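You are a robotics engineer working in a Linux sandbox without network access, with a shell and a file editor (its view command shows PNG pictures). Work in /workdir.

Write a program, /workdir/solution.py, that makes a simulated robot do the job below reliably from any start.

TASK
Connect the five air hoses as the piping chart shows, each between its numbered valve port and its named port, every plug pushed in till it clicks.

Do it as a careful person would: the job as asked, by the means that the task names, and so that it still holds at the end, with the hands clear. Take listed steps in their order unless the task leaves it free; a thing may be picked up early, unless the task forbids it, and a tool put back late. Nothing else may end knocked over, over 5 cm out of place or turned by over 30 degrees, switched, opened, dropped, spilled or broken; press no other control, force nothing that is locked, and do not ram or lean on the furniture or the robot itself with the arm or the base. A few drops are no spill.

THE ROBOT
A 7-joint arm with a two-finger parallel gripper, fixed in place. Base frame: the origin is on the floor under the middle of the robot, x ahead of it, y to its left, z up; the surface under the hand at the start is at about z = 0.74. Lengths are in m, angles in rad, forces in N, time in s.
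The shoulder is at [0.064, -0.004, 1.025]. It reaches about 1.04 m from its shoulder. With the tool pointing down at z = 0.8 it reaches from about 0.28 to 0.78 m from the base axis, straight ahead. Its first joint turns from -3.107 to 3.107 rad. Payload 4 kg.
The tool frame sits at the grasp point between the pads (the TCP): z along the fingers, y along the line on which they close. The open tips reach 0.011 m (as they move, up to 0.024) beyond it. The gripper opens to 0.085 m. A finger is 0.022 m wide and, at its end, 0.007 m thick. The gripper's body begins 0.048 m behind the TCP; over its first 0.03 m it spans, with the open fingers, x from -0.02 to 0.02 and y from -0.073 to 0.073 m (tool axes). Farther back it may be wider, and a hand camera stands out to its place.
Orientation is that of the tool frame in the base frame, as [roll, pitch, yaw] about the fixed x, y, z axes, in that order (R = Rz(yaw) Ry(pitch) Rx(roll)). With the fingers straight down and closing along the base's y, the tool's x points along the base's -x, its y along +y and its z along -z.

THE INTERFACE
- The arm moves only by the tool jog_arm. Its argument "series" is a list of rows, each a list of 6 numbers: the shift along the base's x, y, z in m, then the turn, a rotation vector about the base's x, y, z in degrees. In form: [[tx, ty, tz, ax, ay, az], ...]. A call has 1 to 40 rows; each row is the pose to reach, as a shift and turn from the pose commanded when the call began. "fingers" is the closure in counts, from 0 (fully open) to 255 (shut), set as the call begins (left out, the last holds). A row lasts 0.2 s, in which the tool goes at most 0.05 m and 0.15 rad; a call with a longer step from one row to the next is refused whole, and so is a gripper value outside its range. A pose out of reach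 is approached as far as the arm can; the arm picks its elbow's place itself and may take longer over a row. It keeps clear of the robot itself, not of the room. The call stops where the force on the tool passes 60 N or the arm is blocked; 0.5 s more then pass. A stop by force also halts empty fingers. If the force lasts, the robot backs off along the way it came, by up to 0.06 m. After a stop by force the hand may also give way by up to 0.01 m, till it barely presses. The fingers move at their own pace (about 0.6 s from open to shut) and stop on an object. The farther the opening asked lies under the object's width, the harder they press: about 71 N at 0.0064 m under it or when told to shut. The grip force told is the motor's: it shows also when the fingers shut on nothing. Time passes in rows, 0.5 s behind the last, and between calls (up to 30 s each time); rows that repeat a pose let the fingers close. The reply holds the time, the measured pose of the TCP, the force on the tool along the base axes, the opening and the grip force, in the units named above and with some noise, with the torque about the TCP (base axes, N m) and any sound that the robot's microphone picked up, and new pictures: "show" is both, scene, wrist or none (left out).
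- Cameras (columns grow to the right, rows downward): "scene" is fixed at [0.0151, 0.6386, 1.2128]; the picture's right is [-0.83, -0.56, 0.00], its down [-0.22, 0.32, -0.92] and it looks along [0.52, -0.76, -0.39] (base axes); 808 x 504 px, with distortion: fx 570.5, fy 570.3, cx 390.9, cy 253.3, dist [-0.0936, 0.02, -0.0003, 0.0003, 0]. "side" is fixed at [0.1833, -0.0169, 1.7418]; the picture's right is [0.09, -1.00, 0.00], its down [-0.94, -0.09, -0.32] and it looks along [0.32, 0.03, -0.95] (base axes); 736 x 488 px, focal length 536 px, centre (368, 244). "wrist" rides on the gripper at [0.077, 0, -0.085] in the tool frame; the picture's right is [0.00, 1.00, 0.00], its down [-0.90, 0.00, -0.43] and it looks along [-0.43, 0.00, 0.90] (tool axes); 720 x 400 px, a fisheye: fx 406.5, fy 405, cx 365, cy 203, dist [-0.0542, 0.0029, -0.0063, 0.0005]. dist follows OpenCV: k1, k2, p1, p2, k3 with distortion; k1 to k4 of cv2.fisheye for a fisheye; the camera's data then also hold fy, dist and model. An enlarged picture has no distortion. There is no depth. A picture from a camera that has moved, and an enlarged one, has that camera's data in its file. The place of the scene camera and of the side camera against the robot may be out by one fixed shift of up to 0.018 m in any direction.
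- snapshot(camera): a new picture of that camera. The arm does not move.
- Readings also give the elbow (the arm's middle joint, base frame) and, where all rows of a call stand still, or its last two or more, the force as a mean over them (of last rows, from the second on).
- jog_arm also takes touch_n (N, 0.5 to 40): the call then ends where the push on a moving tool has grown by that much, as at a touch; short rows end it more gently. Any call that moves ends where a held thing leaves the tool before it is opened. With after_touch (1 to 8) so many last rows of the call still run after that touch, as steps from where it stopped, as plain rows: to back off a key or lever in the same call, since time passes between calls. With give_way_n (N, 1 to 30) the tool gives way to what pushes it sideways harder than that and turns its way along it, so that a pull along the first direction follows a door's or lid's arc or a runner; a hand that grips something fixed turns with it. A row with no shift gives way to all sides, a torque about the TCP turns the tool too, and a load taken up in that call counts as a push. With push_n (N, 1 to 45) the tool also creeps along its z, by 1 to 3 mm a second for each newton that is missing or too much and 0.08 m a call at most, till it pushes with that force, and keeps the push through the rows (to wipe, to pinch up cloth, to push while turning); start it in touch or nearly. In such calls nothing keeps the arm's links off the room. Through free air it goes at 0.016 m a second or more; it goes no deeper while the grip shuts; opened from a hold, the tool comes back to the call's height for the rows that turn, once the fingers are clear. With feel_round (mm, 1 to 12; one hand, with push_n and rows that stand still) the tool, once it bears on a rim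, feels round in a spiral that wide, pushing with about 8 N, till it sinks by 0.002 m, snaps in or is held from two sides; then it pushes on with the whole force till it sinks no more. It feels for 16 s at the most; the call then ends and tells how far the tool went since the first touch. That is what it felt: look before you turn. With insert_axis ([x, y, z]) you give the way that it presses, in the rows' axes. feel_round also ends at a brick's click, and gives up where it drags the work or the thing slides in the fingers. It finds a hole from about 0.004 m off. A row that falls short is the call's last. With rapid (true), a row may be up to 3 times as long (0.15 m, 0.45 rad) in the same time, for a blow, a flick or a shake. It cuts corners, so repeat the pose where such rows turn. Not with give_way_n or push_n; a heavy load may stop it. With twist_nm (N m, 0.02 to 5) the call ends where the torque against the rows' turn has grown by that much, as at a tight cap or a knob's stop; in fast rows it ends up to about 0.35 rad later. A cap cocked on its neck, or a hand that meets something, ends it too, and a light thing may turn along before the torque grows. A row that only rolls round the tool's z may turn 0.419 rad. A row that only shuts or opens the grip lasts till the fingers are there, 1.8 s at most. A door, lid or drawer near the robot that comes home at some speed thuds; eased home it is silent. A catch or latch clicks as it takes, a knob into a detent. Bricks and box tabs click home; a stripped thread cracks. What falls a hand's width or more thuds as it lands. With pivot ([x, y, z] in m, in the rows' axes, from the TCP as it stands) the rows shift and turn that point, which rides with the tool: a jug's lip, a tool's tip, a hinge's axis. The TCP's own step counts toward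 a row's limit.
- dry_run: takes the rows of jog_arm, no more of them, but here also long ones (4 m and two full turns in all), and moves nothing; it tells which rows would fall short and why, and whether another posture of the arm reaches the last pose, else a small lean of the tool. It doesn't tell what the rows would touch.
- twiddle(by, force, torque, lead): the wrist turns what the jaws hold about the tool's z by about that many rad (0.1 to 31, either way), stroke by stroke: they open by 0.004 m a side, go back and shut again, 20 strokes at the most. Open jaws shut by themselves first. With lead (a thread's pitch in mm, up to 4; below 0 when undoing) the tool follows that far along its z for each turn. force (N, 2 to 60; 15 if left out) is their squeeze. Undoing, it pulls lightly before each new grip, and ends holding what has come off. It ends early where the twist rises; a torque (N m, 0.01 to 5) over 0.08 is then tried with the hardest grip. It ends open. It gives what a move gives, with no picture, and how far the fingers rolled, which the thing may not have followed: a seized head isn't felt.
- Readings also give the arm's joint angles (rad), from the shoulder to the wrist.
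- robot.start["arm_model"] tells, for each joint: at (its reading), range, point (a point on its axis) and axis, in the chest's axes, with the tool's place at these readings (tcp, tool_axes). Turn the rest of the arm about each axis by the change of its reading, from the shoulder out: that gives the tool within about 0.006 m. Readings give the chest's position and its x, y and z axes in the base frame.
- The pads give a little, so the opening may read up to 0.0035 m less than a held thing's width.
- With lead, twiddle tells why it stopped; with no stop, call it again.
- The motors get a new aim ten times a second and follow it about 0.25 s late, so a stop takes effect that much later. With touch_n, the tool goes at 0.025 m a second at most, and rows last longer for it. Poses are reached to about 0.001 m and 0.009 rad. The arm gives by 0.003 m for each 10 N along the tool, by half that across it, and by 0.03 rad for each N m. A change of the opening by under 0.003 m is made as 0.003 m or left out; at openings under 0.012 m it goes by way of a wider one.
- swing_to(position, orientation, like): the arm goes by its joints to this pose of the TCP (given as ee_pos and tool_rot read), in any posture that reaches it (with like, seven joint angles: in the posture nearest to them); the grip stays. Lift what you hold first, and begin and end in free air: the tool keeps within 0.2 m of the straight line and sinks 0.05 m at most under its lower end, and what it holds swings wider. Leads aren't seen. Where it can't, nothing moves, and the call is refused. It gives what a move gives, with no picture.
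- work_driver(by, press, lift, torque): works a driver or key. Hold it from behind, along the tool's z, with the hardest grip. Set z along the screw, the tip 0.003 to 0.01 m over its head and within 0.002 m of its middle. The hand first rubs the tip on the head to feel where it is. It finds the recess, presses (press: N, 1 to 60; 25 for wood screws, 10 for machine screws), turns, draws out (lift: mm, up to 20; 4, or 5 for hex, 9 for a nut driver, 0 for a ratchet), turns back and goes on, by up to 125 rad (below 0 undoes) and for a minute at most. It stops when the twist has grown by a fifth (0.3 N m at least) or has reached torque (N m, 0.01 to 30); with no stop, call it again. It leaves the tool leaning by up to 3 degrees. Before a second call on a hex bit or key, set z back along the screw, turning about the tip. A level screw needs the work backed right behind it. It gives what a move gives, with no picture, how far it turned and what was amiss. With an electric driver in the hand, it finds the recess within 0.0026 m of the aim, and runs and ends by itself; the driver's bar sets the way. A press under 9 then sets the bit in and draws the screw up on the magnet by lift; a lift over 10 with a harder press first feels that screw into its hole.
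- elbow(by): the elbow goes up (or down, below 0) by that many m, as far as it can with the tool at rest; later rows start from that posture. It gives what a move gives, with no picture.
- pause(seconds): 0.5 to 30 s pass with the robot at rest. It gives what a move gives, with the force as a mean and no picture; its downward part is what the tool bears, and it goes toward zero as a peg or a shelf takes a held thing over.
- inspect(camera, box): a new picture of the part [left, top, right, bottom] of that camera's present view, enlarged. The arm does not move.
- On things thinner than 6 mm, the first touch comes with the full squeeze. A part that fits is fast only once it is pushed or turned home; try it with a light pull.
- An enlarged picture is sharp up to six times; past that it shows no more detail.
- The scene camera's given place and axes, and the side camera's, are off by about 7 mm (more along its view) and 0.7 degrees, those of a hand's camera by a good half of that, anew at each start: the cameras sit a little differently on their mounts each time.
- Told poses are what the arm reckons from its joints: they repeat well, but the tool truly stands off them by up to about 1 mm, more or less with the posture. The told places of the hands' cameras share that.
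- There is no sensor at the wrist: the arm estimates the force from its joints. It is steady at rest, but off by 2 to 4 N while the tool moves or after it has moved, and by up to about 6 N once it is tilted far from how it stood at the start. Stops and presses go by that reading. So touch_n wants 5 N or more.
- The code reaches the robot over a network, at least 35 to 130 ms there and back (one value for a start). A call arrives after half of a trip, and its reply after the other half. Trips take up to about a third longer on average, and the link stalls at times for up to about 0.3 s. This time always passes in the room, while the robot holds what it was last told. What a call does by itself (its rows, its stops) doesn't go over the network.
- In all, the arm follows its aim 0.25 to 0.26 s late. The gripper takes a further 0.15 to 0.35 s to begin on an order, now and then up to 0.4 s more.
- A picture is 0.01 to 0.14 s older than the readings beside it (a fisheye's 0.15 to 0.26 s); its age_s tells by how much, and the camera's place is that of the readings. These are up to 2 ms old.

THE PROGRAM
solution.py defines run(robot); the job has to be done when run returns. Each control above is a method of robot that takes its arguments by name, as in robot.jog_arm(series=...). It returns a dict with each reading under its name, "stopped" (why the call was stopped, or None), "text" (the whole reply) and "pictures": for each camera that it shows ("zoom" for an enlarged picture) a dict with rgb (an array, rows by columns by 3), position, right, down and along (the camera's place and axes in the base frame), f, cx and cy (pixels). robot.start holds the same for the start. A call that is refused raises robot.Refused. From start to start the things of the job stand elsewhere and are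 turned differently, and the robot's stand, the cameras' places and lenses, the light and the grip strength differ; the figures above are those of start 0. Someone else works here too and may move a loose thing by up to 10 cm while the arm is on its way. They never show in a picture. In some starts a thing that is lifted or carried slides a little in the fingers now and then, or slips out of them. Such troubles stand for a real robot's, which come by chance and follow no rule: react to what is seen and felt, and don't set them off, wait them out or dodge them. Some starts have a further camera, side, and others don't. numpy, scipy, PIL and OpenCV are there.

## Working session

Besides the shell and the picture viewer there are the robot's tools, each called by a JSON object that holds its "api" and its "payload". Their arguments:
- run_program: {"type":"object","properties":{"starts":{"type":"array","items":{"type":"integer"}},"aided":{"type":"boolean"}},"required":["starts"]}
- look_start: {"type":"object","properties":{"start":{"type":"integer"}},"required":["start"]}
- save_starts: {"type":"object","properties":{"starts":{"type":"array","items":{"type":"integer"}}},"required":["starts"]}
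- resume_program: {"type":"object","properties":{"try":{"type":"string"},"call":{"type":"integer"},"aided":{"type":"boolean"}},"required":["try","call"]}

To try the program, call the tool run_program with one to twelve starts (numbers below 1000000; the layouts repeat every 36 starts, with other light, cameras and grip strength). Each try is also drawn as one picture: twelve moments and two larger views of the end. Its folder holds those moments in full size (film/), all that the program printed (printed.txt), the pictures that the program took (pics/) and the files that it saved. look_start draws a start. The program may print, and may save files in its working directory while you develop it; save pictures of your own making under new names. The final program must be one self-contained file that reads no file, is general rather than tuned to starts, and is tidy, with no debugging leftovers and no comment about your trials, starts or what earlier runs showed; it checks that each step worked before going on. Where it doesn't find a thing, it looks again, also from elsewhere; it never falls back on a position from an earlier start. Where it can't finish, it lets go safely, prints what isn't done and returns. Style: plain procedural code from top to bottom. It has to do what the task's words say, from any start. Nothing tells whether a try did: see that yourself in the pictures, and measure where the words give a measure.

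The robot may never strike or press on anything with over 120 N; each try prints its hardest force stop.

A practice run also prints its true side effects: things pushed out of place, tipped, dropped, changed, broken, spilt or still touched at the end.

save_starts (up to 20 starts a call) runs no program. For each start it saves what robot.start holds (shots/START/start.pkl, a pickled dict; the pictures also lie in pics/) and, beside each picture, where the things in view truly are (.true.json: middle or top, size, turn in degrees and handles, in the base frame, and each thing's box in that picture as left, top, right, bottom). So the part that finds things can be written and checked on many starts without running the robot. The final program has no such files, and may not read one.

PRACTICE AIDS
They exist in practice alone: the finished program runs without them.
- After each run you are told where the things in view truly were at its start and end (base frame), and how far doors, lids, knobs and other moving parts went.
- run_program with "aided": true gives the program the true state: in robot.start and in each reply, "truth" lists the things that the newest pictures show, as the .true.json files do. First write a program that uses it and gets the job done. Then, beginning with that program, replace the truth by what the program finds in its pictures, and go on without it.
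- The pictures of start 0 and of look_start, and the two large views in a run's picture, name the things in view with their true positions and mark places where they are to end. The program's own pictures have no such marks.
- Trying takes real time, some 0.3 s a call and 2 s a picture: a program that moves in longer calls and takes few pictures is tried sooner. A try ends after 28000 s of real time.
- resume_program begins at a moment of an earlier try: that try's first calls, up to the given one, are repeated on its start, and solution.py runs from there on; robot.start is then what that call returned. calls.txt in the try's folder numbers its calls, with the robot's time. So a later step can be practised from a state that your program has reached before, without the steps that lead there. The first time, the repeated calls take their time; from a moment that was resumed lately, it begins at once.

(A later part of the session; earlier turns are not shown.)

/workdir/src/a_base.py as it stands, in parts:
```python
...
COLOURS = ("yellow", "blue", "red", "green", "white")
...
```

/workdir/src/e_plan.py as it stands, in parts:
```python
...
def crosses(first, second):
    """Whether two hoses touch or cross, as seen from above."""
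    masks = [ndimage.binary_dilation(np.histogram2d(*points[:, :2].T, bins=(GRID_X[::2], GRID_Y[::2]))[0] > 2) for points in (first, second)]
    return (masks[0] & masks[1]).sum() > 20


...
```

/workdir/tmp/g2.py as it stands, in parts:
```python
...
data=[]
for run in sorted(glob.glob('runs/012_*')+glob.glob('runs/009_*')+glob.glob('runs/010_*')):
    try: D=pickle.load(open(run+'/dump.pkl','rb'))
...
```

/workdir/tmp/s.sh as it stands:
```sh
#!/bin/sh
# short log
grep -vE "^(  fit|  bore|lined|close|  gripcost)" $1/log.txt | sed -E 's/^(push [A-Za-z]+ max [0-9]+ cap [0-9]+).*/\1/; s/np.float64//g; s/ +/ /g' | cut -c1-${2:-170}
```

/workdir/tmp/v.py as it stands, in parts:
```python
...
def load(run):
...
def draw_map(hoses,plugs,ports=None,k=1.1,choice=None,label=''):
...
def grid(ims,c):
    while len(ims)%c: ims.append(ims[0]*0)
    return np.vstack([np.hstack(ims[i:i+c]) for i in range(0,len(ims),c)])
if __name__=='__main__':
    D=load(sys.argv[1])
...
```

{"api": "run_program", "payload": {"starts": [24,25,27,28,29,31,32,34]}}

```text
start 24: the program ran to its end; ended at 940 s after 403 calls; force stops 0; side effects: none; picture: runs/015_start24/film.png
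truly, at the start (base frame, m): yellow hose middle [0.278, 0.388, 0.744]; yellow plug middle [0.324, 0.512, 0.748], turned -33.0 degrees; yellow plug middle [0.374, 0.479, 0.748], turned -33.0 degrees; blue hose middle [0.205, 0.485, 0.744]; blue plug middle [0.224, 0.617, 0.748], turned -21.0 degrees; blue plug middle [0.279, 0.595, 0.748], turned -21.0 degrees; red hose middle [0.428, 0.296, 0.744]; red plug middle [0.523, 0.389, 0.748], turned -55.0 degrees; red plug middle [0.555, 0.339, 0.748], turned -59.0 degrees; green hose middle [0.324, 0.308, 0.744]; green plug middle [0.405, 0.416, 0.748], turned -46.0 degrees; green plug middle [0.436, 0.371, 0.748], turned -51.0 degrees; white hose middle [0.441, 0.138, 0.744]; white plug middle [0.548, 0.217, 0.748], turned -66.0 degrees; white plug middle [0.572, 0.162, 0.748], turned -66.0 degrees
truly, at the end (base frame, m): yellow hose middle [0.254, 0.503, 0.769]; yellow plug middle [0.265, 0.661, 0.792], turned -45.0 degrees; yellow plug middle [0.399, 0.526, 0.792], turned -45.0 degrees; blue hose middle [0.278, 0.481, 0.768]; blue plug middle [0.335, 0.59, 0.792], turned -45.0 degrees; blue plug middle [0.431, 0.494, 0.792], turned -45.0 degrees; red hose middle [0.462, 0.3, 0.768]; red plug middle [0.463, 0.463, 0.792], turned -45.0 degrees; red plug middle [0.622, 0.304, 0.792], turned -45.0 degrees; green hose middle [0.451, 0.298, 0.769]; green plug middle [0.495, 0.431, 0.792], turned -45.0 degrees; green plug middle [0.586, 0.339, 0.792], turned -45.0 degrees; white hose middle [0.528, 0.236, 0.768]; white plug middle [0.526, 0.399, 0.792], turned -45.0 degrees; white plug middle [0.685, 0.24, 0.792], turned -45.0 degrees; piping chart middle [0.66, 0.588, 0.873], turned -43.0 degrees
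All five hoses are connected.
rounds 10 surveys 10

start 25: the program ran to its end; ended at 1009 s after 431 calls; force stops 0; side effects: none; picture: runs/015_start25/film.png
truly, at the start (base frame, m): yellow hose middle [0.171, 0.52, 0.744]; yellow plug middle [0.277, 0.599, 0.748], turned -66.0 degrees; yellow plug middle [0.303, 0.545, 0.748], turned -66.0 degrees; blue hose middle [0.081, 0.556, 0.744]; blue plug middle [0.145, 0.669, 0.748], turned -37.0 degrees; blue plug middle [0.192, 0.634, 0.748], turned -44.0 degrees; red hose middle [0.411, 0.233, 0.744]; red plug middle [0.463, 0.356, 0.748], turned -36.0 degrees; red plug middle [0.511, 0.321, 0.748], turned -36.0 degrees; green hose middle [0.312, 0.346, 0.744]; green plug middle [0.402, 0.443, 0.748], turned -56.0 degrees; green plug middle [0.436, 0.393, 0.748], turned -56.0 degrees; white hose middle [0.443, 0.117, 0.744]; white plug middle [0.516, 0.229, 0.748], turned -46.0 degrees; white plug middle [0.557, 0.185, 0.748], turned -46.0 degrees
truly, at the end (base frame, m): yellow hose middle [0.246, 0.526, 0.776]; yellow plug middle [0.229, 0.695, 0.792], turned -44.0 degrees; yellow plug middle [0.364, 0.562, 0.792], turned -45.0 degrees; blue hose middle [0.253, 0.497, 0.773]; blue plug middle [0.3, 0.625, 0.792], turned -45.0 degrees; blue plug middle [0.395, 0.53, 0.792], turned -45.0 degrees; red hose middle [0.424, 0.337, 0.77]; red plug middle [0.427, 0.498, 0.792], turned -45.0 degrees; red plug middle [0.586, 0.339, 0.792], turned -46.0 degrees; green hose middle [0.422, 0.329, 0.765]; green plug middle [0.459, 0.466, 0.792], turned -45.0 degrees; green plug middle [0.551, 0.374, 0.792], turned -45.0 degrees; white hose middle [0.489, 0.273, 0.77]; white plug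 middle [0.49, 0.434, 0.792], turned -45.0 degrees; white plug middle [0.65, 0.275, 0.792], turned -45.0 degrees; piping chart middle [0.618, 0.641, 0.873], turned -53.0 degrees
All five hoses are connected.
rounds 10 surveys 11

start 27: the program ran to its end; ended at 1035 s after 405 calls; force stops 0; side effects: none; picture: runs/015_start27/film.png
truly, at the start (base frame, m): yellow hose middle [0.281, -0.057, 0.744]; yellow plug middle [0.397, 0.007, 0.748], turned -74.0 degrees; yellow plug middle [0.414, -0.05, 0.748], turned -74.0 degrees; blue hose middle [0.36, 0.27, 0.744]; blue plug middle [0.493, 0.272, 0.748], turned -102.0 degrees; blue plug middle [0.48, 0.213, 0.748], turned -102.0 degrees; red hose middle [0.389, -0.237, 0.744]; red plug middle [0.5, -0.169, 0.748], turned -66.0 degrees; red plug middle [0.524, -0.224, 0.748], turned -66.0 degrees; green hose middle [0.377, 0.103, 0.744]; green plug middle [0.508, 0.078, 0.748], turned -114.0 degrees; green plug middle [0.483, 0.023, 0.748], turned -114.0 degrees; white hose middle [0.277, -0.371, 0.744]; white plug middle [0.376, -0.283, 0.748], turned -61.0 degrees; white plug middle [0.405, -0.335, 0.748], turned -61.0 degrees; piping chart middle [0.786, -0.049, 0.873], turned -96.0 degrees
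truly, at the end (base frame, m): yellow hose middle [0.435, 0.136, 0.768]; yellow plug middle [0.554, 0.23, 0.792], turned -90.0 degrees; yellow plug middle [0.554, 0.04, 0.792], turned -90.0 degrees; blue hose middle [0.431, 0.063, 0.766]; blue plug middle [0.554, 0.13, 0.792], turned -90.0 degrees; blue plug middle [0.554, -0.005, 0.792], turned -90.0 degrees; red hose middle [0.44, -0.158, 0.766]; red plug middle [0.554, -0.05, 0.792], turned -90.0 degrees; red plug middle [0.554, -0.275, 0.792], turned -90.0 degrees; green hose middle [0.43, -0.162, 0.767]; green plug middle [0.554, -0.095, 0.792], turned -90.0 degrees; green plug middle [0.554, -0.225, 0.792], turned -90.0 degrees; white hose middle [0.439, -0.251, 0.77]; white plug middle [0.554, -0.14, 0.792], turned -90.0 degrees; white plug middle [0.554, -0.365, 0.792], turned -90.0 degrees
All five hoses are connected.
rounds 10 surveys 13

start 28: the program ran to its end; ended at 1382 s after 540 calls; force stops 0; side effects: none; picture: runs/015_start28/film.png
truly, at the start (base frame, m): yellow hose middle [0.363, 0.414, 0.746]; yellow plug middle [0.36, 0.546, 0.748], turned -16.0 degrees; yellow plug middle [0.421, 0.535, 0.748], turned -10.0 degrees; blue hose middle [0.188, 0.558, 0.744]; blue plug middle [0.253, 0.674, 0.748], turned -42.0 degrees; blue plug middle [0.298, 0.634, 0.748], turned -42.0 degrees; red hose middle [0.435, 0.328, 0.747]; red plug middle [0.545, 0.405, 0.748], turned -68.0 degrees; red plug middle [0.565, 0.349, 0.748], turned -70.0 degrees; green hose middle [0.342, 0.366, 0.746]; green plug middle [0.441, 0.455, 0.748], turned -63.0 degrees; green plug middle [0.469, 0.402, 0.748], turned -61.0 degrees; white hose middle [0.532, 0.156, 0.744]; white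 plug middle [0.607, 0.266, 0.748], turned -47.0 degrees; white plug middle [0.647, 0.222, 0.748], turned -47.0 degrees
truly, at the end (base frame, m): yellow hose middle [0.372, 0.543, 0.785]; yellow plug middle [0.3, 0.696, 0.792], turned -44.0 degrees; yellow plug middle [0.434, 0.562, 0.792], turned -45.0 degrees; blue hose middle [0.326, 0.495, 0.767]; blue plug middle [0.371, 0.625, 0.792], turned -45.0 degrees; blue plug middle [0.466, 0.53, 0.792], turned -45.0 degrees; red hose middle [0.493, 0.339, 0.768]; red plug middle [0.498, 0.498, 0.792], turned -45.0 degrees; red plug middle [0.657, 0.339, 0.792], turned -45.0 degrees; green hose middle [0.482, 0.436, 0.789]; green plug middle [0.53, 0.466, 0.792], turned 135.0 degrees; green plug middle [0.621, 0.375, 0.792], turned -46.0 degrees; white hose middle [0.561, 0.273, 0.766]; white plug middle [0.562, 0.434, 0.792], turned -45.0 degrees; white plug middle [0.721, 0.275, 0.792], turned -45.0 degrees; piping chart middle [0.701, 0.621, 0.873], turned -44.0 degrees
All five hoses are connected.
rounds 16 surveys 20

start 29: the program ran to its end; ended at 1021 s after 433 calls; force stops 0; side effects: none; picture: runs/015_start29/film.png
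truly, at the start (base frame, m): yellow hose middle [0.324, 0.107, 0.744]; yellow plug middle [0.447, 0.159, 0.748], turned -80.0 degrees; yellow plug middle [0.457, 0.1, 0.748], turned -80.0 degrees; blue hose middle [0.41, 0.314, 0.744]; blue plug middle [0.542, 0.3, 0.748], turned -109.0 degrees; blue plug middle [0.522, 0.243, 0.748], turned -109.0 degrees; red hose middle [0.302, -0.137, 0.744]; red plug middle [0.414, -0.064, 0.748], turned -70.0 degrees; red plug middle [0.434, -0.121, 0.748], turned -70.0 degrees; green hose middle [0.359, 0.002, 0.744]; green plug middle [0.485, 0.042, 0.748], turned -86.0 degrees; green plug middle [0.49, -0.018, 0.748], turned -86.0 degrees; white hose middle [0.359, -0.299, 0.744]; white plug middle [0.487, -0.265, 0.748], turned -89.0 degrees; white plug middle [0.489, -0.325, 0.748], turned -89.0 degrees
truly, at the end (base frame, m): yellow hose middle [0.435, 0.184, 0.768]; yellow plug middle [0.554, 0.28, 0.793], turned -90.0 degrees; yellow plug middle [0.554, 0.09, 0.792], turned -90.0 degrees; blue hose middle [0.43, 0.112, 0.767]; blue plug middle [0.554, 0.18, 0.792], turned -90.0 degrees; blue plug middle [0.554, 0.045, 0.792], turned -90.0 degrees; red hose middle [0.439, -0.113, 0.768]; red plug middle [0.554, 0.0, 0.792], turned -90.0 degrees; red plug middle [0.554, -0.225, 0.792], turned -90.0 degrees; green hose middle [0.43, -0.101, 0.769]; green plug middle [0.554, -0.045, 0.792], turned -90.0 degrees; green plug middle [0.554, -0.175, 0.792], turned -90.0 degrees; white hose middle [0.44, -0.205, 0.767]; white plug middle [0.554, -0.09, 0.792], turned -90.0 degrees; white plug middle [0.554, -0.315, 0.792], turned -90.0 degrees
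All five hoses are connected.
rounds 10 surveys 10

start 31: the program ran to its end; ended at 1182 s after 473 calls; force stops 0; side effects: none; picture: runs/015_start31/film.png
truly, at the start (base frame, m): yellow hose middle [0.216, 0.387, 0.745]; yellow plug middle [0.319, 0.47, 0.748], turned -65.0 degrees; yellow plug middle [0.345, 0.419, 0.748], turned -62.0 degrees; blue hose middle [0.162, 0.547, 0.744]; blue plug middle [0.154, 0.679, 0.748], turned -10.0 degrees; blue plug middle [0.213, 0.669, 0.748], turned -10.0 degrees; red hose middle [0.431, 0.293, 0.744]; red plug middle [0.474, 0.419, 0.748], turned -32.0 degrees; red plug middle [0.525, 0.387, 0.748], turned -32.0 degrees; green hose middle [0.315, 0.457, 0.744]; green plug middle [0.428, 0.527, 0.748], turned -72.0 degrees; green plug middle [0.447, 0.47, 0.748], turned -71.0 degrees; white hose middle [0.505, 0.249, 0.744]; white plug middle [0.587, 0.353, 0.748], turned -51.0 degrees; white plug middle [0.625, 0.307, 0.748], turned -51.0 degrees
truly, at the end (base frame, m): yellow hose middle [0.246, 0.581, 0.768]; yellow plug middle [0.265, 0.731, 0.792], turned -45.0 degrees; yellow plug middle [0.399, 0.597, 0.792], turned -46.0 degrees; blue hose middle [0.295, 0.526, 0.766]; blue plug middle [0.335, 0.661, 0.792], turned -45.0 degrees; blue plug middle [0.431, 0.565, 0.792], turned -45.0 degrees; red hose middle [0.46, 0.373, 0.769]; red plug middle [0.463, 0.533, 0.792], turned -45.0 degrees; red plug middle [0.622, 0.374, 0.792], turned -46.0 degrees; green hose middle [0.464, 0.358, 0.767]; green plug middle [0.495, 0.502, 0.792], turned -45.0 degrees; green plug middle [0.586, 0.41, 0.792], turned -45.0 degrees; white hose middle [0.516, 0.319, 0.774]; white plug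 middle [0.526, 0.47, 0.792], turned -45.0 degrees; white plug middle [0.685, 0.311, 0.792], turned -46.0 degrees
All five hoses are connected.
rounds 13 surveys 15

start 32: the program ran to its end; ended at 989 s after 418 calls; force stops 0; side effects: none; picture: runs/015_start32/film.png
truly, at the start (base frame, m): yellow hose middle [0.303, 0.4, 0.747]; yellow plug middle [0.37, 0.514, 0.748], turned -43.0 degrees; yellow plug middle [0.413, 0.475, 0.748], turned -49.0 degrees; blue hose middle [0.168, 0.472, 0.744]; blue plug middle [0.281, 0.542, 0.748], turned -71.0 degrees; blue plug middle [0.3, 0.485, 0.748], turned -71.0 degrees; red hose middle [0.535, 0.193, 0.753]; red plug middle [0.622, 0.297, 0.748], turned -61.0 degrees; red plug middle [0.65, 0.244, 0.748], turned -61.0 degrees; green hose middle [0.384, 0.367, 0.746]; green plug middle [0.494, 0.442, 0.748], turned -67.0 degrees; green plug middle [0.516, 0.386, 0.748], turned -69.0 degrees; white hose middle [0.481, 0.068, 0.742]; white plug middle [0.538, 0.188, 0.748], turned -39.0 degrees; white plug middle [0.585, 0.151, 0.748], turned -38.0 degrees
truly, at the end (base frame, m): yellow hose middle [0.419, 0.463, 0.784]; yellow plug middle [0.371, 0.624, 0.792], turned -44.0 degrees; yellow plug middle [0.505, 0.491, 0.792], turned -45.0 degrees; blue hose middle [0.403, 0.413, 0.789]; blue plug middle [0.441, 0.555, 0.792], turned -45.0 degrees; blue plug middle [0.537, 0.459, 0.792], turned -45.0 degrees; red hose middle [0.575, 0.26, 0.777]; red plug middle [0.569, 0.427, 0.792], turned -45.0 degrees; red plug middle [0.728, 0.268, 0.792], turned -45.0 degrees; green hose middle [0.534, 0.335, 0.789]; green plug middle [0.6, 0.396, 0.792], turned -46.0 degrees; green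 plug middle [0.692, 0.304, 0.792], turned -46.0 degrees; white hose middle [0.629, 0.203, 0.771]; white plug middle [0.632, 0.364, 0.792], turned -45.0 degrees; white plug middle [0.791, 0.205, 0.792], turned -45.0 degrees
All five hoses are connected.
rounds 10 surveys 10

start 34: the program ran to its end; ended at 929 s after 399 calls; force stops 0; side effects: none; picture: runs/015_start34/film.png
truly, at the start (base frame, m): yellow hose middle [0.238, 0.476, 0.744]; yellow plug middle [0.292, 0.598, 0.748], turned -37.0 degrees; yellow plug middle [0.34, 0.562, 0.748], turned -37.0 degrees; blue hose middle [0.195, 0.592, 0.744]; blue plug middle [0.255, 0.71, 0.748], turned -40.0 degrees; blue plug middle [0.301, 0.671, 0.748], turned -40.0 degrees; red hose middle [0.418, 0.222, 0.744]; red plug middle [0.423, 0.344, 0.748], turned -27.0 degrees; red plug middle [0.49, 0.346, 0.748], turned -16.0 degrees; green hose middle [0.309, 0.401, 0.744]; green plug middle [0.367, 0.52, 0.748], turned -39.0 degrees; green plug middle [0.414, 0.483, 0.748], turned -39.0 degrees; white hose middle [0.467, 0.19, 0.747]; white plug middle [0.575, 0.273, 0.748], turned -62.0 degrees; white plug middle [0.594, 0.217, 0.748], turned -66.0 degrees
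truly, at the end (base frame, m): yellow hose middle [0.256, 0.572, 0.769]; yellow plug middle [0.265, 0.732, 0.792], turned -45.0 degrees; yellow plug middle [0.399, 0.597, 0.792], turned -45.0 degrees; blue hose middle [0.281, 0.545, 0.768]; blue plug middle [0.335, 0.661, 0.792], turned -45.0 degrees; blue plug middle [0.431, 0.565, 0.792], turned -45.0 degrees; red hose middle [0.462, 0.371, 0.766]; red plug middle [0.462, 0.533, 0.792], turned -45.0 degrees; red plug middle [0.622, 0.374, 0.792], turned -45.0 degrees; green hose middle [0.455, 0.365, 0.769]; green plug middle [0.495, 0.502, 0.792], turned -45.0 degrees; green plug middle [0.587, 0.41, 0.792], turned -45.0 degrees; white hose middle [0.525, 0.309, 0.768]; white plug middle [0.526, 0.47, 0.792], turned -45.0 degrees; white plug middle [0.685, 0.311, 0.792], turned -45.0 degrees
All five hoses are connected.
rounds 10 surveys 10
```

```bash
cd /workdir && python tmp/sum.py 015; ls runs/015_start28 runs/015_start28/film
```

```text
015_start24 r8:23 r4:27 w6:14 w9:23 b3:16 b1:15 y0:27 y2:21 g7:20 g5:21 | seat fit>=0.46 x 0.2..1.4 no=0 | surveys 10 cpu 138.
015_start25 y2:22 y0:15 r4:18 r8:F28:34 g7:24 g5:16 w9:26 w6:12 b3:21 b1:17 | seat fit>=0.47 x -0.2..1.1 no=0 | surveys 11 cpu 150.
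015_start27 r8:27 r4:18 g7:17 g5:14 b3:17 b1:17 w6:21 w9:20 y0:15 y2:19 | seat fit>=0.46 x 1.2..1.8 no=0 | surveys 13 cpu 149.
      12: UNDER
015_start28 r4:15 r8:19 w6:20 w9:19 y0:14 y2(1.9):15 b3:16 b1(5.3) b1:21 g7(3.0) g5(1.2) g7:25 g5(6.9) g5(4.1) g5(2.5) g5:15 | seat fit>=0.47 x 0.2..1.0 no=0 | surveys 20 cpu 228.
      9: DRAW 5.28 (array([-16., 0., 0.]), 'astride', False, 'twist 0.00')
      9:  shift [-59.5 7.4 0. ]
      9:  dragged to [-122.6 304.4 780. ] w 0.016 [-1.5 -2.3 -2. ]
      12: DRAW 2.99 (array([-69.9, -0.4, -2.5]), 'astride', False, 'twist -0.01')
      12: grasp True cost 2.99 lean -0.15 open 0.018 side [-8.5 8.5 0. ] slide [0. 0. 0.] w 0.0044 dz [ 0.2 -0.2 -0.2]
      12:  shift [60. 1.7 0. ]
      12:  dragged to [-148.5 54.1 770.2] w 0.0044 [-0.4 -0.9 0.2]
      14: grasp True cost 1.20 lean 0.31 open 0.024 side [0. 0. 0.] slide [ 32.1 -50.7 0. ] w 0.0075 dz [ 0.1 -0.1 0.2]
      14:  ! stopped in row 7: the force on the tool changed by as much a None [-129.3 23.5 873.8] [-1.1 -0.3 -0.6]
      16: DRAW 6.89 (array([-62.1, -1.3, -3.9]), 'astride', False, 'twist 0.03')
      16:  ! stopped in row 7: the force on the tool changed by as much a None [-63.1 7.8 773.2] [-3. 0.7 2.9]
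      16: grasp False cost 6.89 lean 0.35 open 0.018 side [-36. 0. 0.] slide [0. 0. 0.] w 0.0189 dz [0.1 1.7 6.5]
      16:  dragged to [-63.1 7.8 773.2] w 0.0189 [-3. 0.7 2.9]
      17: DRAW 4.09 (array([-53.8, -2.6, 1.4]), 'astride', False, 'twist 0.06')
      17: grasp True cost 4.09 lean 0.60 open 0.018 side [-36. 0. 0.] slide [0. 0. 0.] w 0.0016 dz [-0.2 0.4 0.4]
      17:  dragged to [-66.8 2.8 771.3] w 0.0016 [-1.2 0.6 0. ]
      18: DRAW 2.50 (array([-61.8, -3.7, 0.8]), 'astride', False, 'twist 0.08')
      18: grasp True cost 2.50 lean 0.35 open 0.018 side [-24. 0. 0.] slide [0. 0. 0.] w 0.0044 dz [-0.5 0.5 1. ]
      18:  shift [-58.7 -12.3 0. ]
      18:  dragged to [-148.3 -26. 783.4] w 0.0044 [ 0. 0.6 -0.3]
015_start29 w6:23 w9:18 r4:14 g7:32 g5:12 r8:F31:29 b3:23 b1:13 y2:18 y0(1.9):22 | seat fit>=0.47 x 0.0..1.5 no=0 | surveys 10 cpu 145.
      9: UNDER
015_start31 w6:25 w9:17 g7:24 g5:23 b3:16 b1:17 y0(1.9) y0(1.7) y0:24 y2:21 r8:17 r4(2.5) r4:28 | seat fit>=0.46 x -0.2..0.7 no=0 | surveys 15 cpu 186.
      8:  ! stopped in row 7: the force on the tool changed by as much a None [-134. -81.4 772.6] [-1. -0.1 2.3]
      8: grasp False cost 1.92 lean 0.05 open 0.021 side [0. 0. 0.] slide [ 17.1 -10.4 0. ] w 0.0211 dz [17.7 -9. 7.7]
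      9: lined w 0.0161 None q [1.255, 1.059, -0.367, 0.998, -2.529, -0.942, -0.939]
      9:  shift [-60. 0. 0.]
      13: DRAW 2.46 (array([16., 0., 0.]), 'astride', True, 'twist 0.55')
      13:  shift [-50.9 31.8 0. ]
      13:  dragged to [-124.2 -61.4 778.4] w 0.0161 [ 2.5 -2.4 0.6]
      13:  ! stopped in row 5: the force on the tool changed by as much a None [-133.4 -74. 859. ] [ 3.8 -0.4 -4.9]
015_start32 r4:14 r8:25 w9:22 w6(2.0):14 g7:F27:29 g5(2.2):19 y2:16 y0:14 b3:14 b1:17 | seat fit>=0.46 x -0.0..0.7 no=0 | surveys 10 cpu 139.
015_start34 r8:20 r4:13 w6:17 w9:27 g7:23 g5:20 b3:19 b1:17 y2:12 y0(1.5):17 | seat fit>=0.47 x -0.3..0.9 no=0 | surveys 10 cpu 140.
runs/015_start28:
calls.txt
dump.pkl
film
film.png
log.txt
pics
printed.txt
s05_a.jpg
s09_a.jpg
s09_b.jpg
s09_c.jpg
s12_a.jpg
s12_b.jpg
s12_c.jpg
s14_a.jpg
s16_a.jpg
s16_b.jpg
s16_c.jpg
s17_a.jpg
s17_b.jpg
s17_c.jpg
s18_a.jpg
s18_b.jpg
s18_c.jpg
solution.py

runs/015_start28/film:
00_0s.png
01_44s.png
02_103s.png
03_157s.png
04_223s.png
05_314s.png
06_493s.png
07_694s.png
08_854s.png
09_1004s.png
10_1241s.png
11_1382s.png
```

View /workdir/runs/015_start28/film.png

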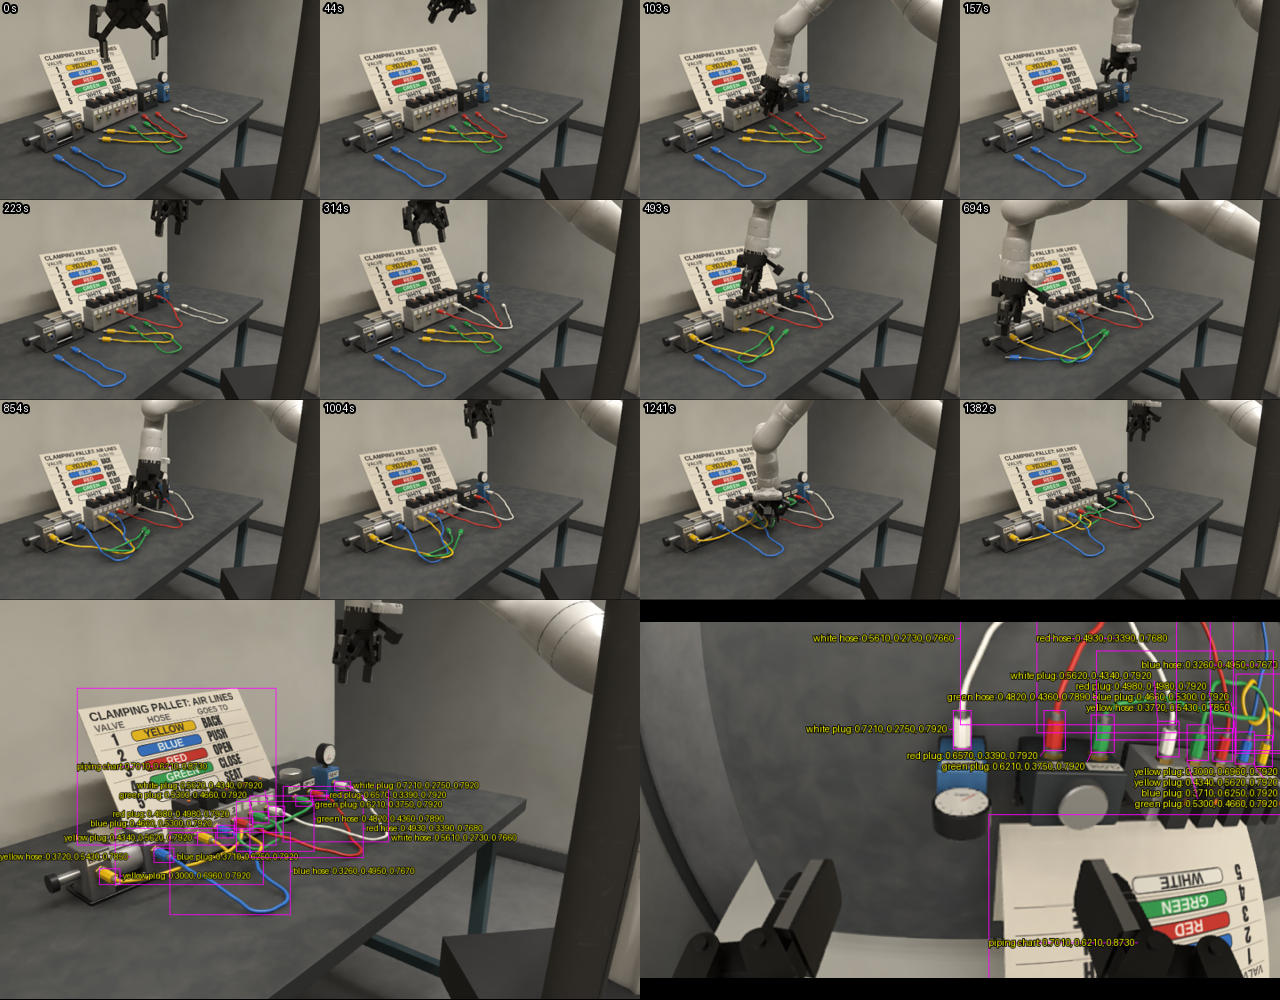

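```bash
cd /workdir && sh tmp/s.sh runs/015_start28 260 | grep -E "^(==|choice)"; python tmp/v.py runs/015_start28 0 4 5 6 7 8 11 13 15 16 18 19; python - <<'EOF'
import cv2,numpy as np
d='runs/015_start28/film/'
ims=[cv2.imread(d+n) for n in ('05_314s.png','06_493s.png','09_1004s.png','11_1382s.png')]
print(ims[0].shape)
ims=[cv2.resize(i[190:430,40:600],None,fx=1.3,fy=1.3,interpolation=cv2.INTER_CUBIC) for i in ims]
cv2.imwrite('tmp/b.png',np.vstack([np.hstack(ims[:2]),np.hstack(ims[2:])]))
EOF
```

```text
== step 0 t 65.4 calls 17 y(-75,132,8 29° 1.6) y(-39,82,8 29° 1.5) b(-57,240,8 5° 1.6) b(-61,300,8 5° 1.6) r(-69,-149,8 -25° 1.6) r(-45,-93,8 -25° 1.6) g(-101,-43,8 -14° 1.6) g(-83,14,8 -20° 1.6) w(-101,-237,12 -5° 1.6) w(-103,-297,12 -10° 1.6)
choice red [-46. -94. 748.] port 4 failures 0
== step 1 t 148.6 calls 50 y(-39,82,8 29° 1.6) y(-75,132,8 29° 1.6) b(-61,300,8 5° 1.6) b(-59,240,8 5° 1.6) r(-69,-147,8 -25° 1.6) g(-101,-43,8 -14° 1.6) g(-83,14,8 -20° 1.5) w(-103,-297,9 -5° 1.7) w(-101,-237,9 -5° 1.6)
choice red [ -70. -148. 748.] port 8 failures 0
== step 2 t 228.2 calls 83 y(-75,134,8 29° 1.6) y(-39,82,8 29° 1.6) b(-57,240,8 5° 1.6) b(-59,300,8 5° 1.6) g(-83,14,8 -20° 1.6) g(-99,-43,8 -14° 1.5) w(-101,-237,9 -5° 1.7) w(-103,-297,9 -5° 1.6)
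choice white [-102. -238. 749.5] port 6 failures 0
== step 3 t 316.5 calls 117 y(-75,134,8 29° 1.6) y(-39,82,8 29° 1.6) b(-61,300,8 5° 1.6) b(-57,240,8 5° 1.6) g(-83,14,8 -20° 1.6) g(-101,-43,8 -14° 1.3) w(-99,-297,9 -45° 1.7)
choice white [-100. -298. 749.5] port 9 failures 0
== step 4 t 398.1 calls 150 y(-75,134,9 29° 1.6) y(-39,84,8 29° 1.6) b(-61,300,9 5° 1.7) b(-57,240,9 5° 1.6) g(-83,14,8 -20° 1.6) g(-101,-43,8 -20° 1.5)
choice yellow [-76. 134. 749.5] port 0 failures 0
== step 5 t 481.6 calls 183 y(-15,90,8 29° 1.5) b(-57,240,8 -5° 1.6) b(-59,300,8 5° 1.4) g(-143,14,9 -70° 1.7) g(-89,26,9 -59° 1.6)
choice yellow [-16. 90. 748.] port 2 failures 0
== step 6 t 563.6 calls 216 b(-61,300,9 5° 1.6) b(-59,240,8 5° 1.6) g(-153,34,9 -70° 1.5)
== step 7 t 581.1 calls 221 b(-57,240,9 5° 1.6) b(-61,300,11 10° 1.4) g(-153,36,9 -70° 1.5)
choice blue [-60. 240. 748.] port 3 failures 0
== step 8 t 666.5 calls 254 b(-47,308,9 40° 1.5)
== step 9 t 684.0 calls 259 b(-45,308,8 40° 1.4) g(-133,16,8 -70° 1.4) g(-153,20,9 -70° 1.4)
choice blue [-46. 308. 748.] port 1 failures 0
== step 10 t 741.5 calls 277 b(-87,334,8 55° 1.6)
== step 11 t 759.6 calls 282 b(-87,334,8 55° 1.6) g(-149,18,9 -100° 1.4)
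choice blue [-88. 334. 748.] port 1 failures 0
== step 12 t 844.0 calls 316 g(-125,0,8 -59° 1.6) g(-151,16,9 145° 1.5)
choice green [-152. 16. 749.5] port 7 failures 0
== step 13 t 921.4 calls 335 g(-115,-1,9 -65° 1.4)
== step 14 t 937.9 calls 340 g(-115,-1,11 -59° 1.4)
choice green [-116. -2. 749.5] port 5 failures 0
== step 15 t 1006.9 calls 360 g(-129,24,8 -59° 1.6) g(-89,42,8 -35° 1.6)
choice green [-130. 24. 748.] port 7 failures 0
== step 16 t 1092.8 calls 395 g(-11,-41,8 -45° 1.7)
choice green [-12. -42. 748.] port 5 failures 0
== step 17 t 1147.4 calls 410 g(-17,-47,8 -40° 1.7)
choice green [-18. -48. 748.] port 5 failures 1
== step 18 t 1215.8 calls 427 g(-33,-49,9 -50° 1.7)
choice green [-34. -50. 749.5] port 5 failures 0
== step 19 t 1277.3 calls 445 g(-147,-85,8 -100° 1.6)
choice green [-148. -86. 748.] port 5 failures 0
(400, 640, 3)
```

View /workdir/tmp/a.png

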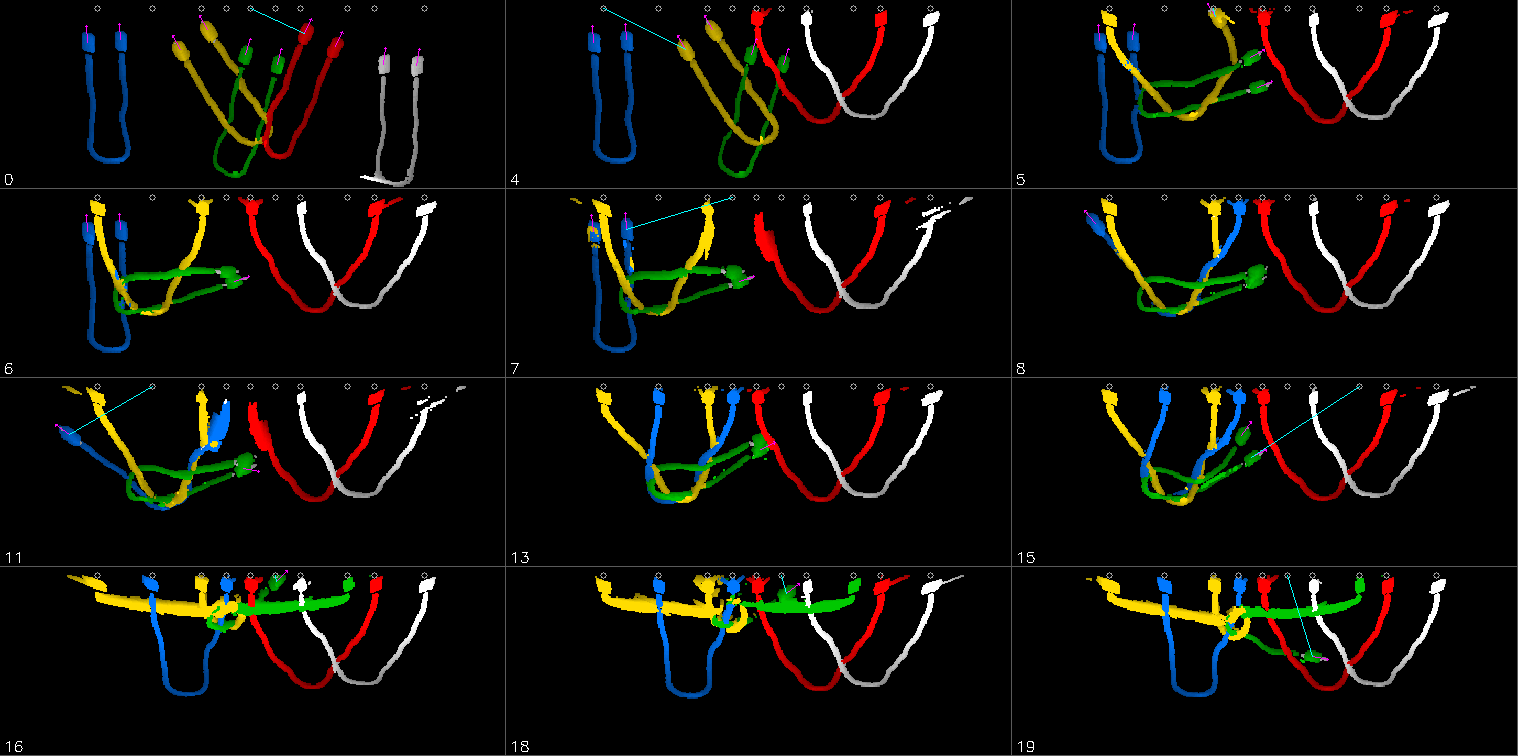

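View /workdir/tmp/b.png

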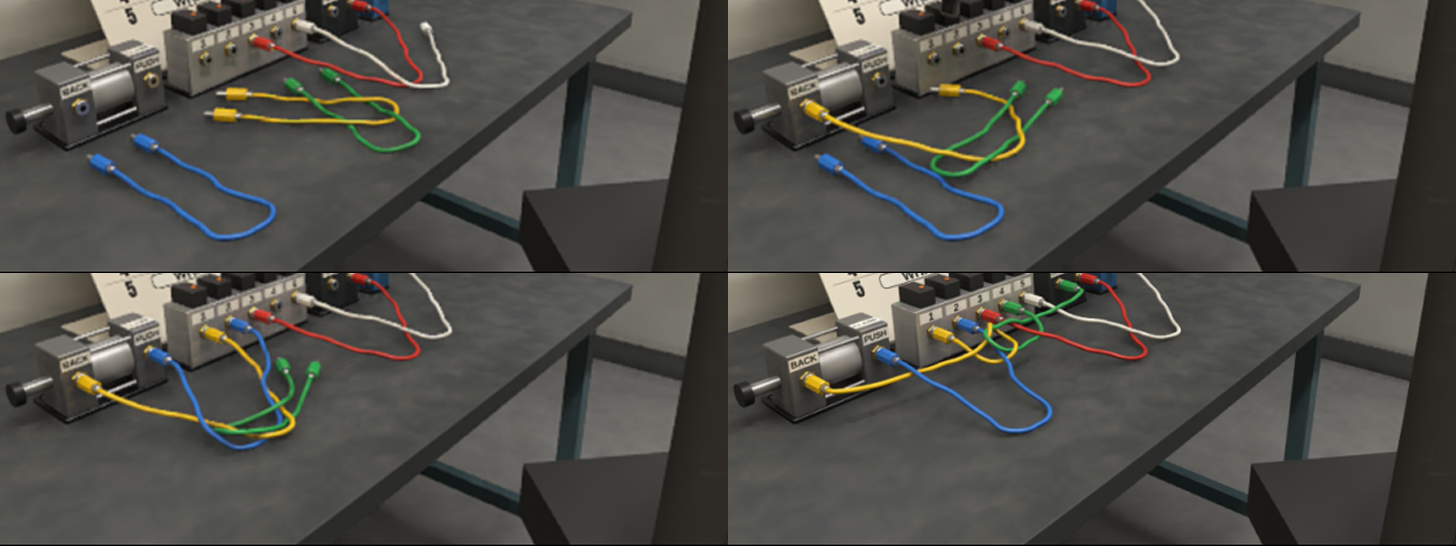

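```bash
cd /workdir && python tmp/v.py runs/015_start32 0 2 3 4 5 6 7 8 9; cat > tmp/k2.py <<'EOF'
import sys,glob,re
exec(open('tmp/v.py').read().replace("__name__=='__main__'","0"))
seen={}
for run in sorted(glob.glob('runs/01[2345]_*'))+sorted(glob.glob('runs/009_*')):
    seen.setdefault(int(re.search(r'start(\d+)',run)[1])%36,run)
ims=[]
for k in sorted(seen):
    try: D=load(seen[k])
    except Exception as e: print(k,e);continue
    S=D['steps'][0];n=sum(crosses(S['hoses'][a],S['hoses'][b]) for a,b in itertools.combinations(COLOURS,2))
    ims.append(draw_map(S['hoses'],[],S['job']['ports'],k=0.75,label='%d x%d'%(k,n)))
print(sorted(seen))
cv2.imwrite('tmp/b.png',grid(ims,5))
EOF
python tmp/k2.py
```

```text
[0, 1, 2, 4, 5, 6, 7, 8, 9, 10, 11, 12, 13, 15, 16, 17, 18, 19, 20, 21, 22, 23, 24, 25, 26, 27, 28, 29, 30, 31, 32, 33, 34, 35]
```

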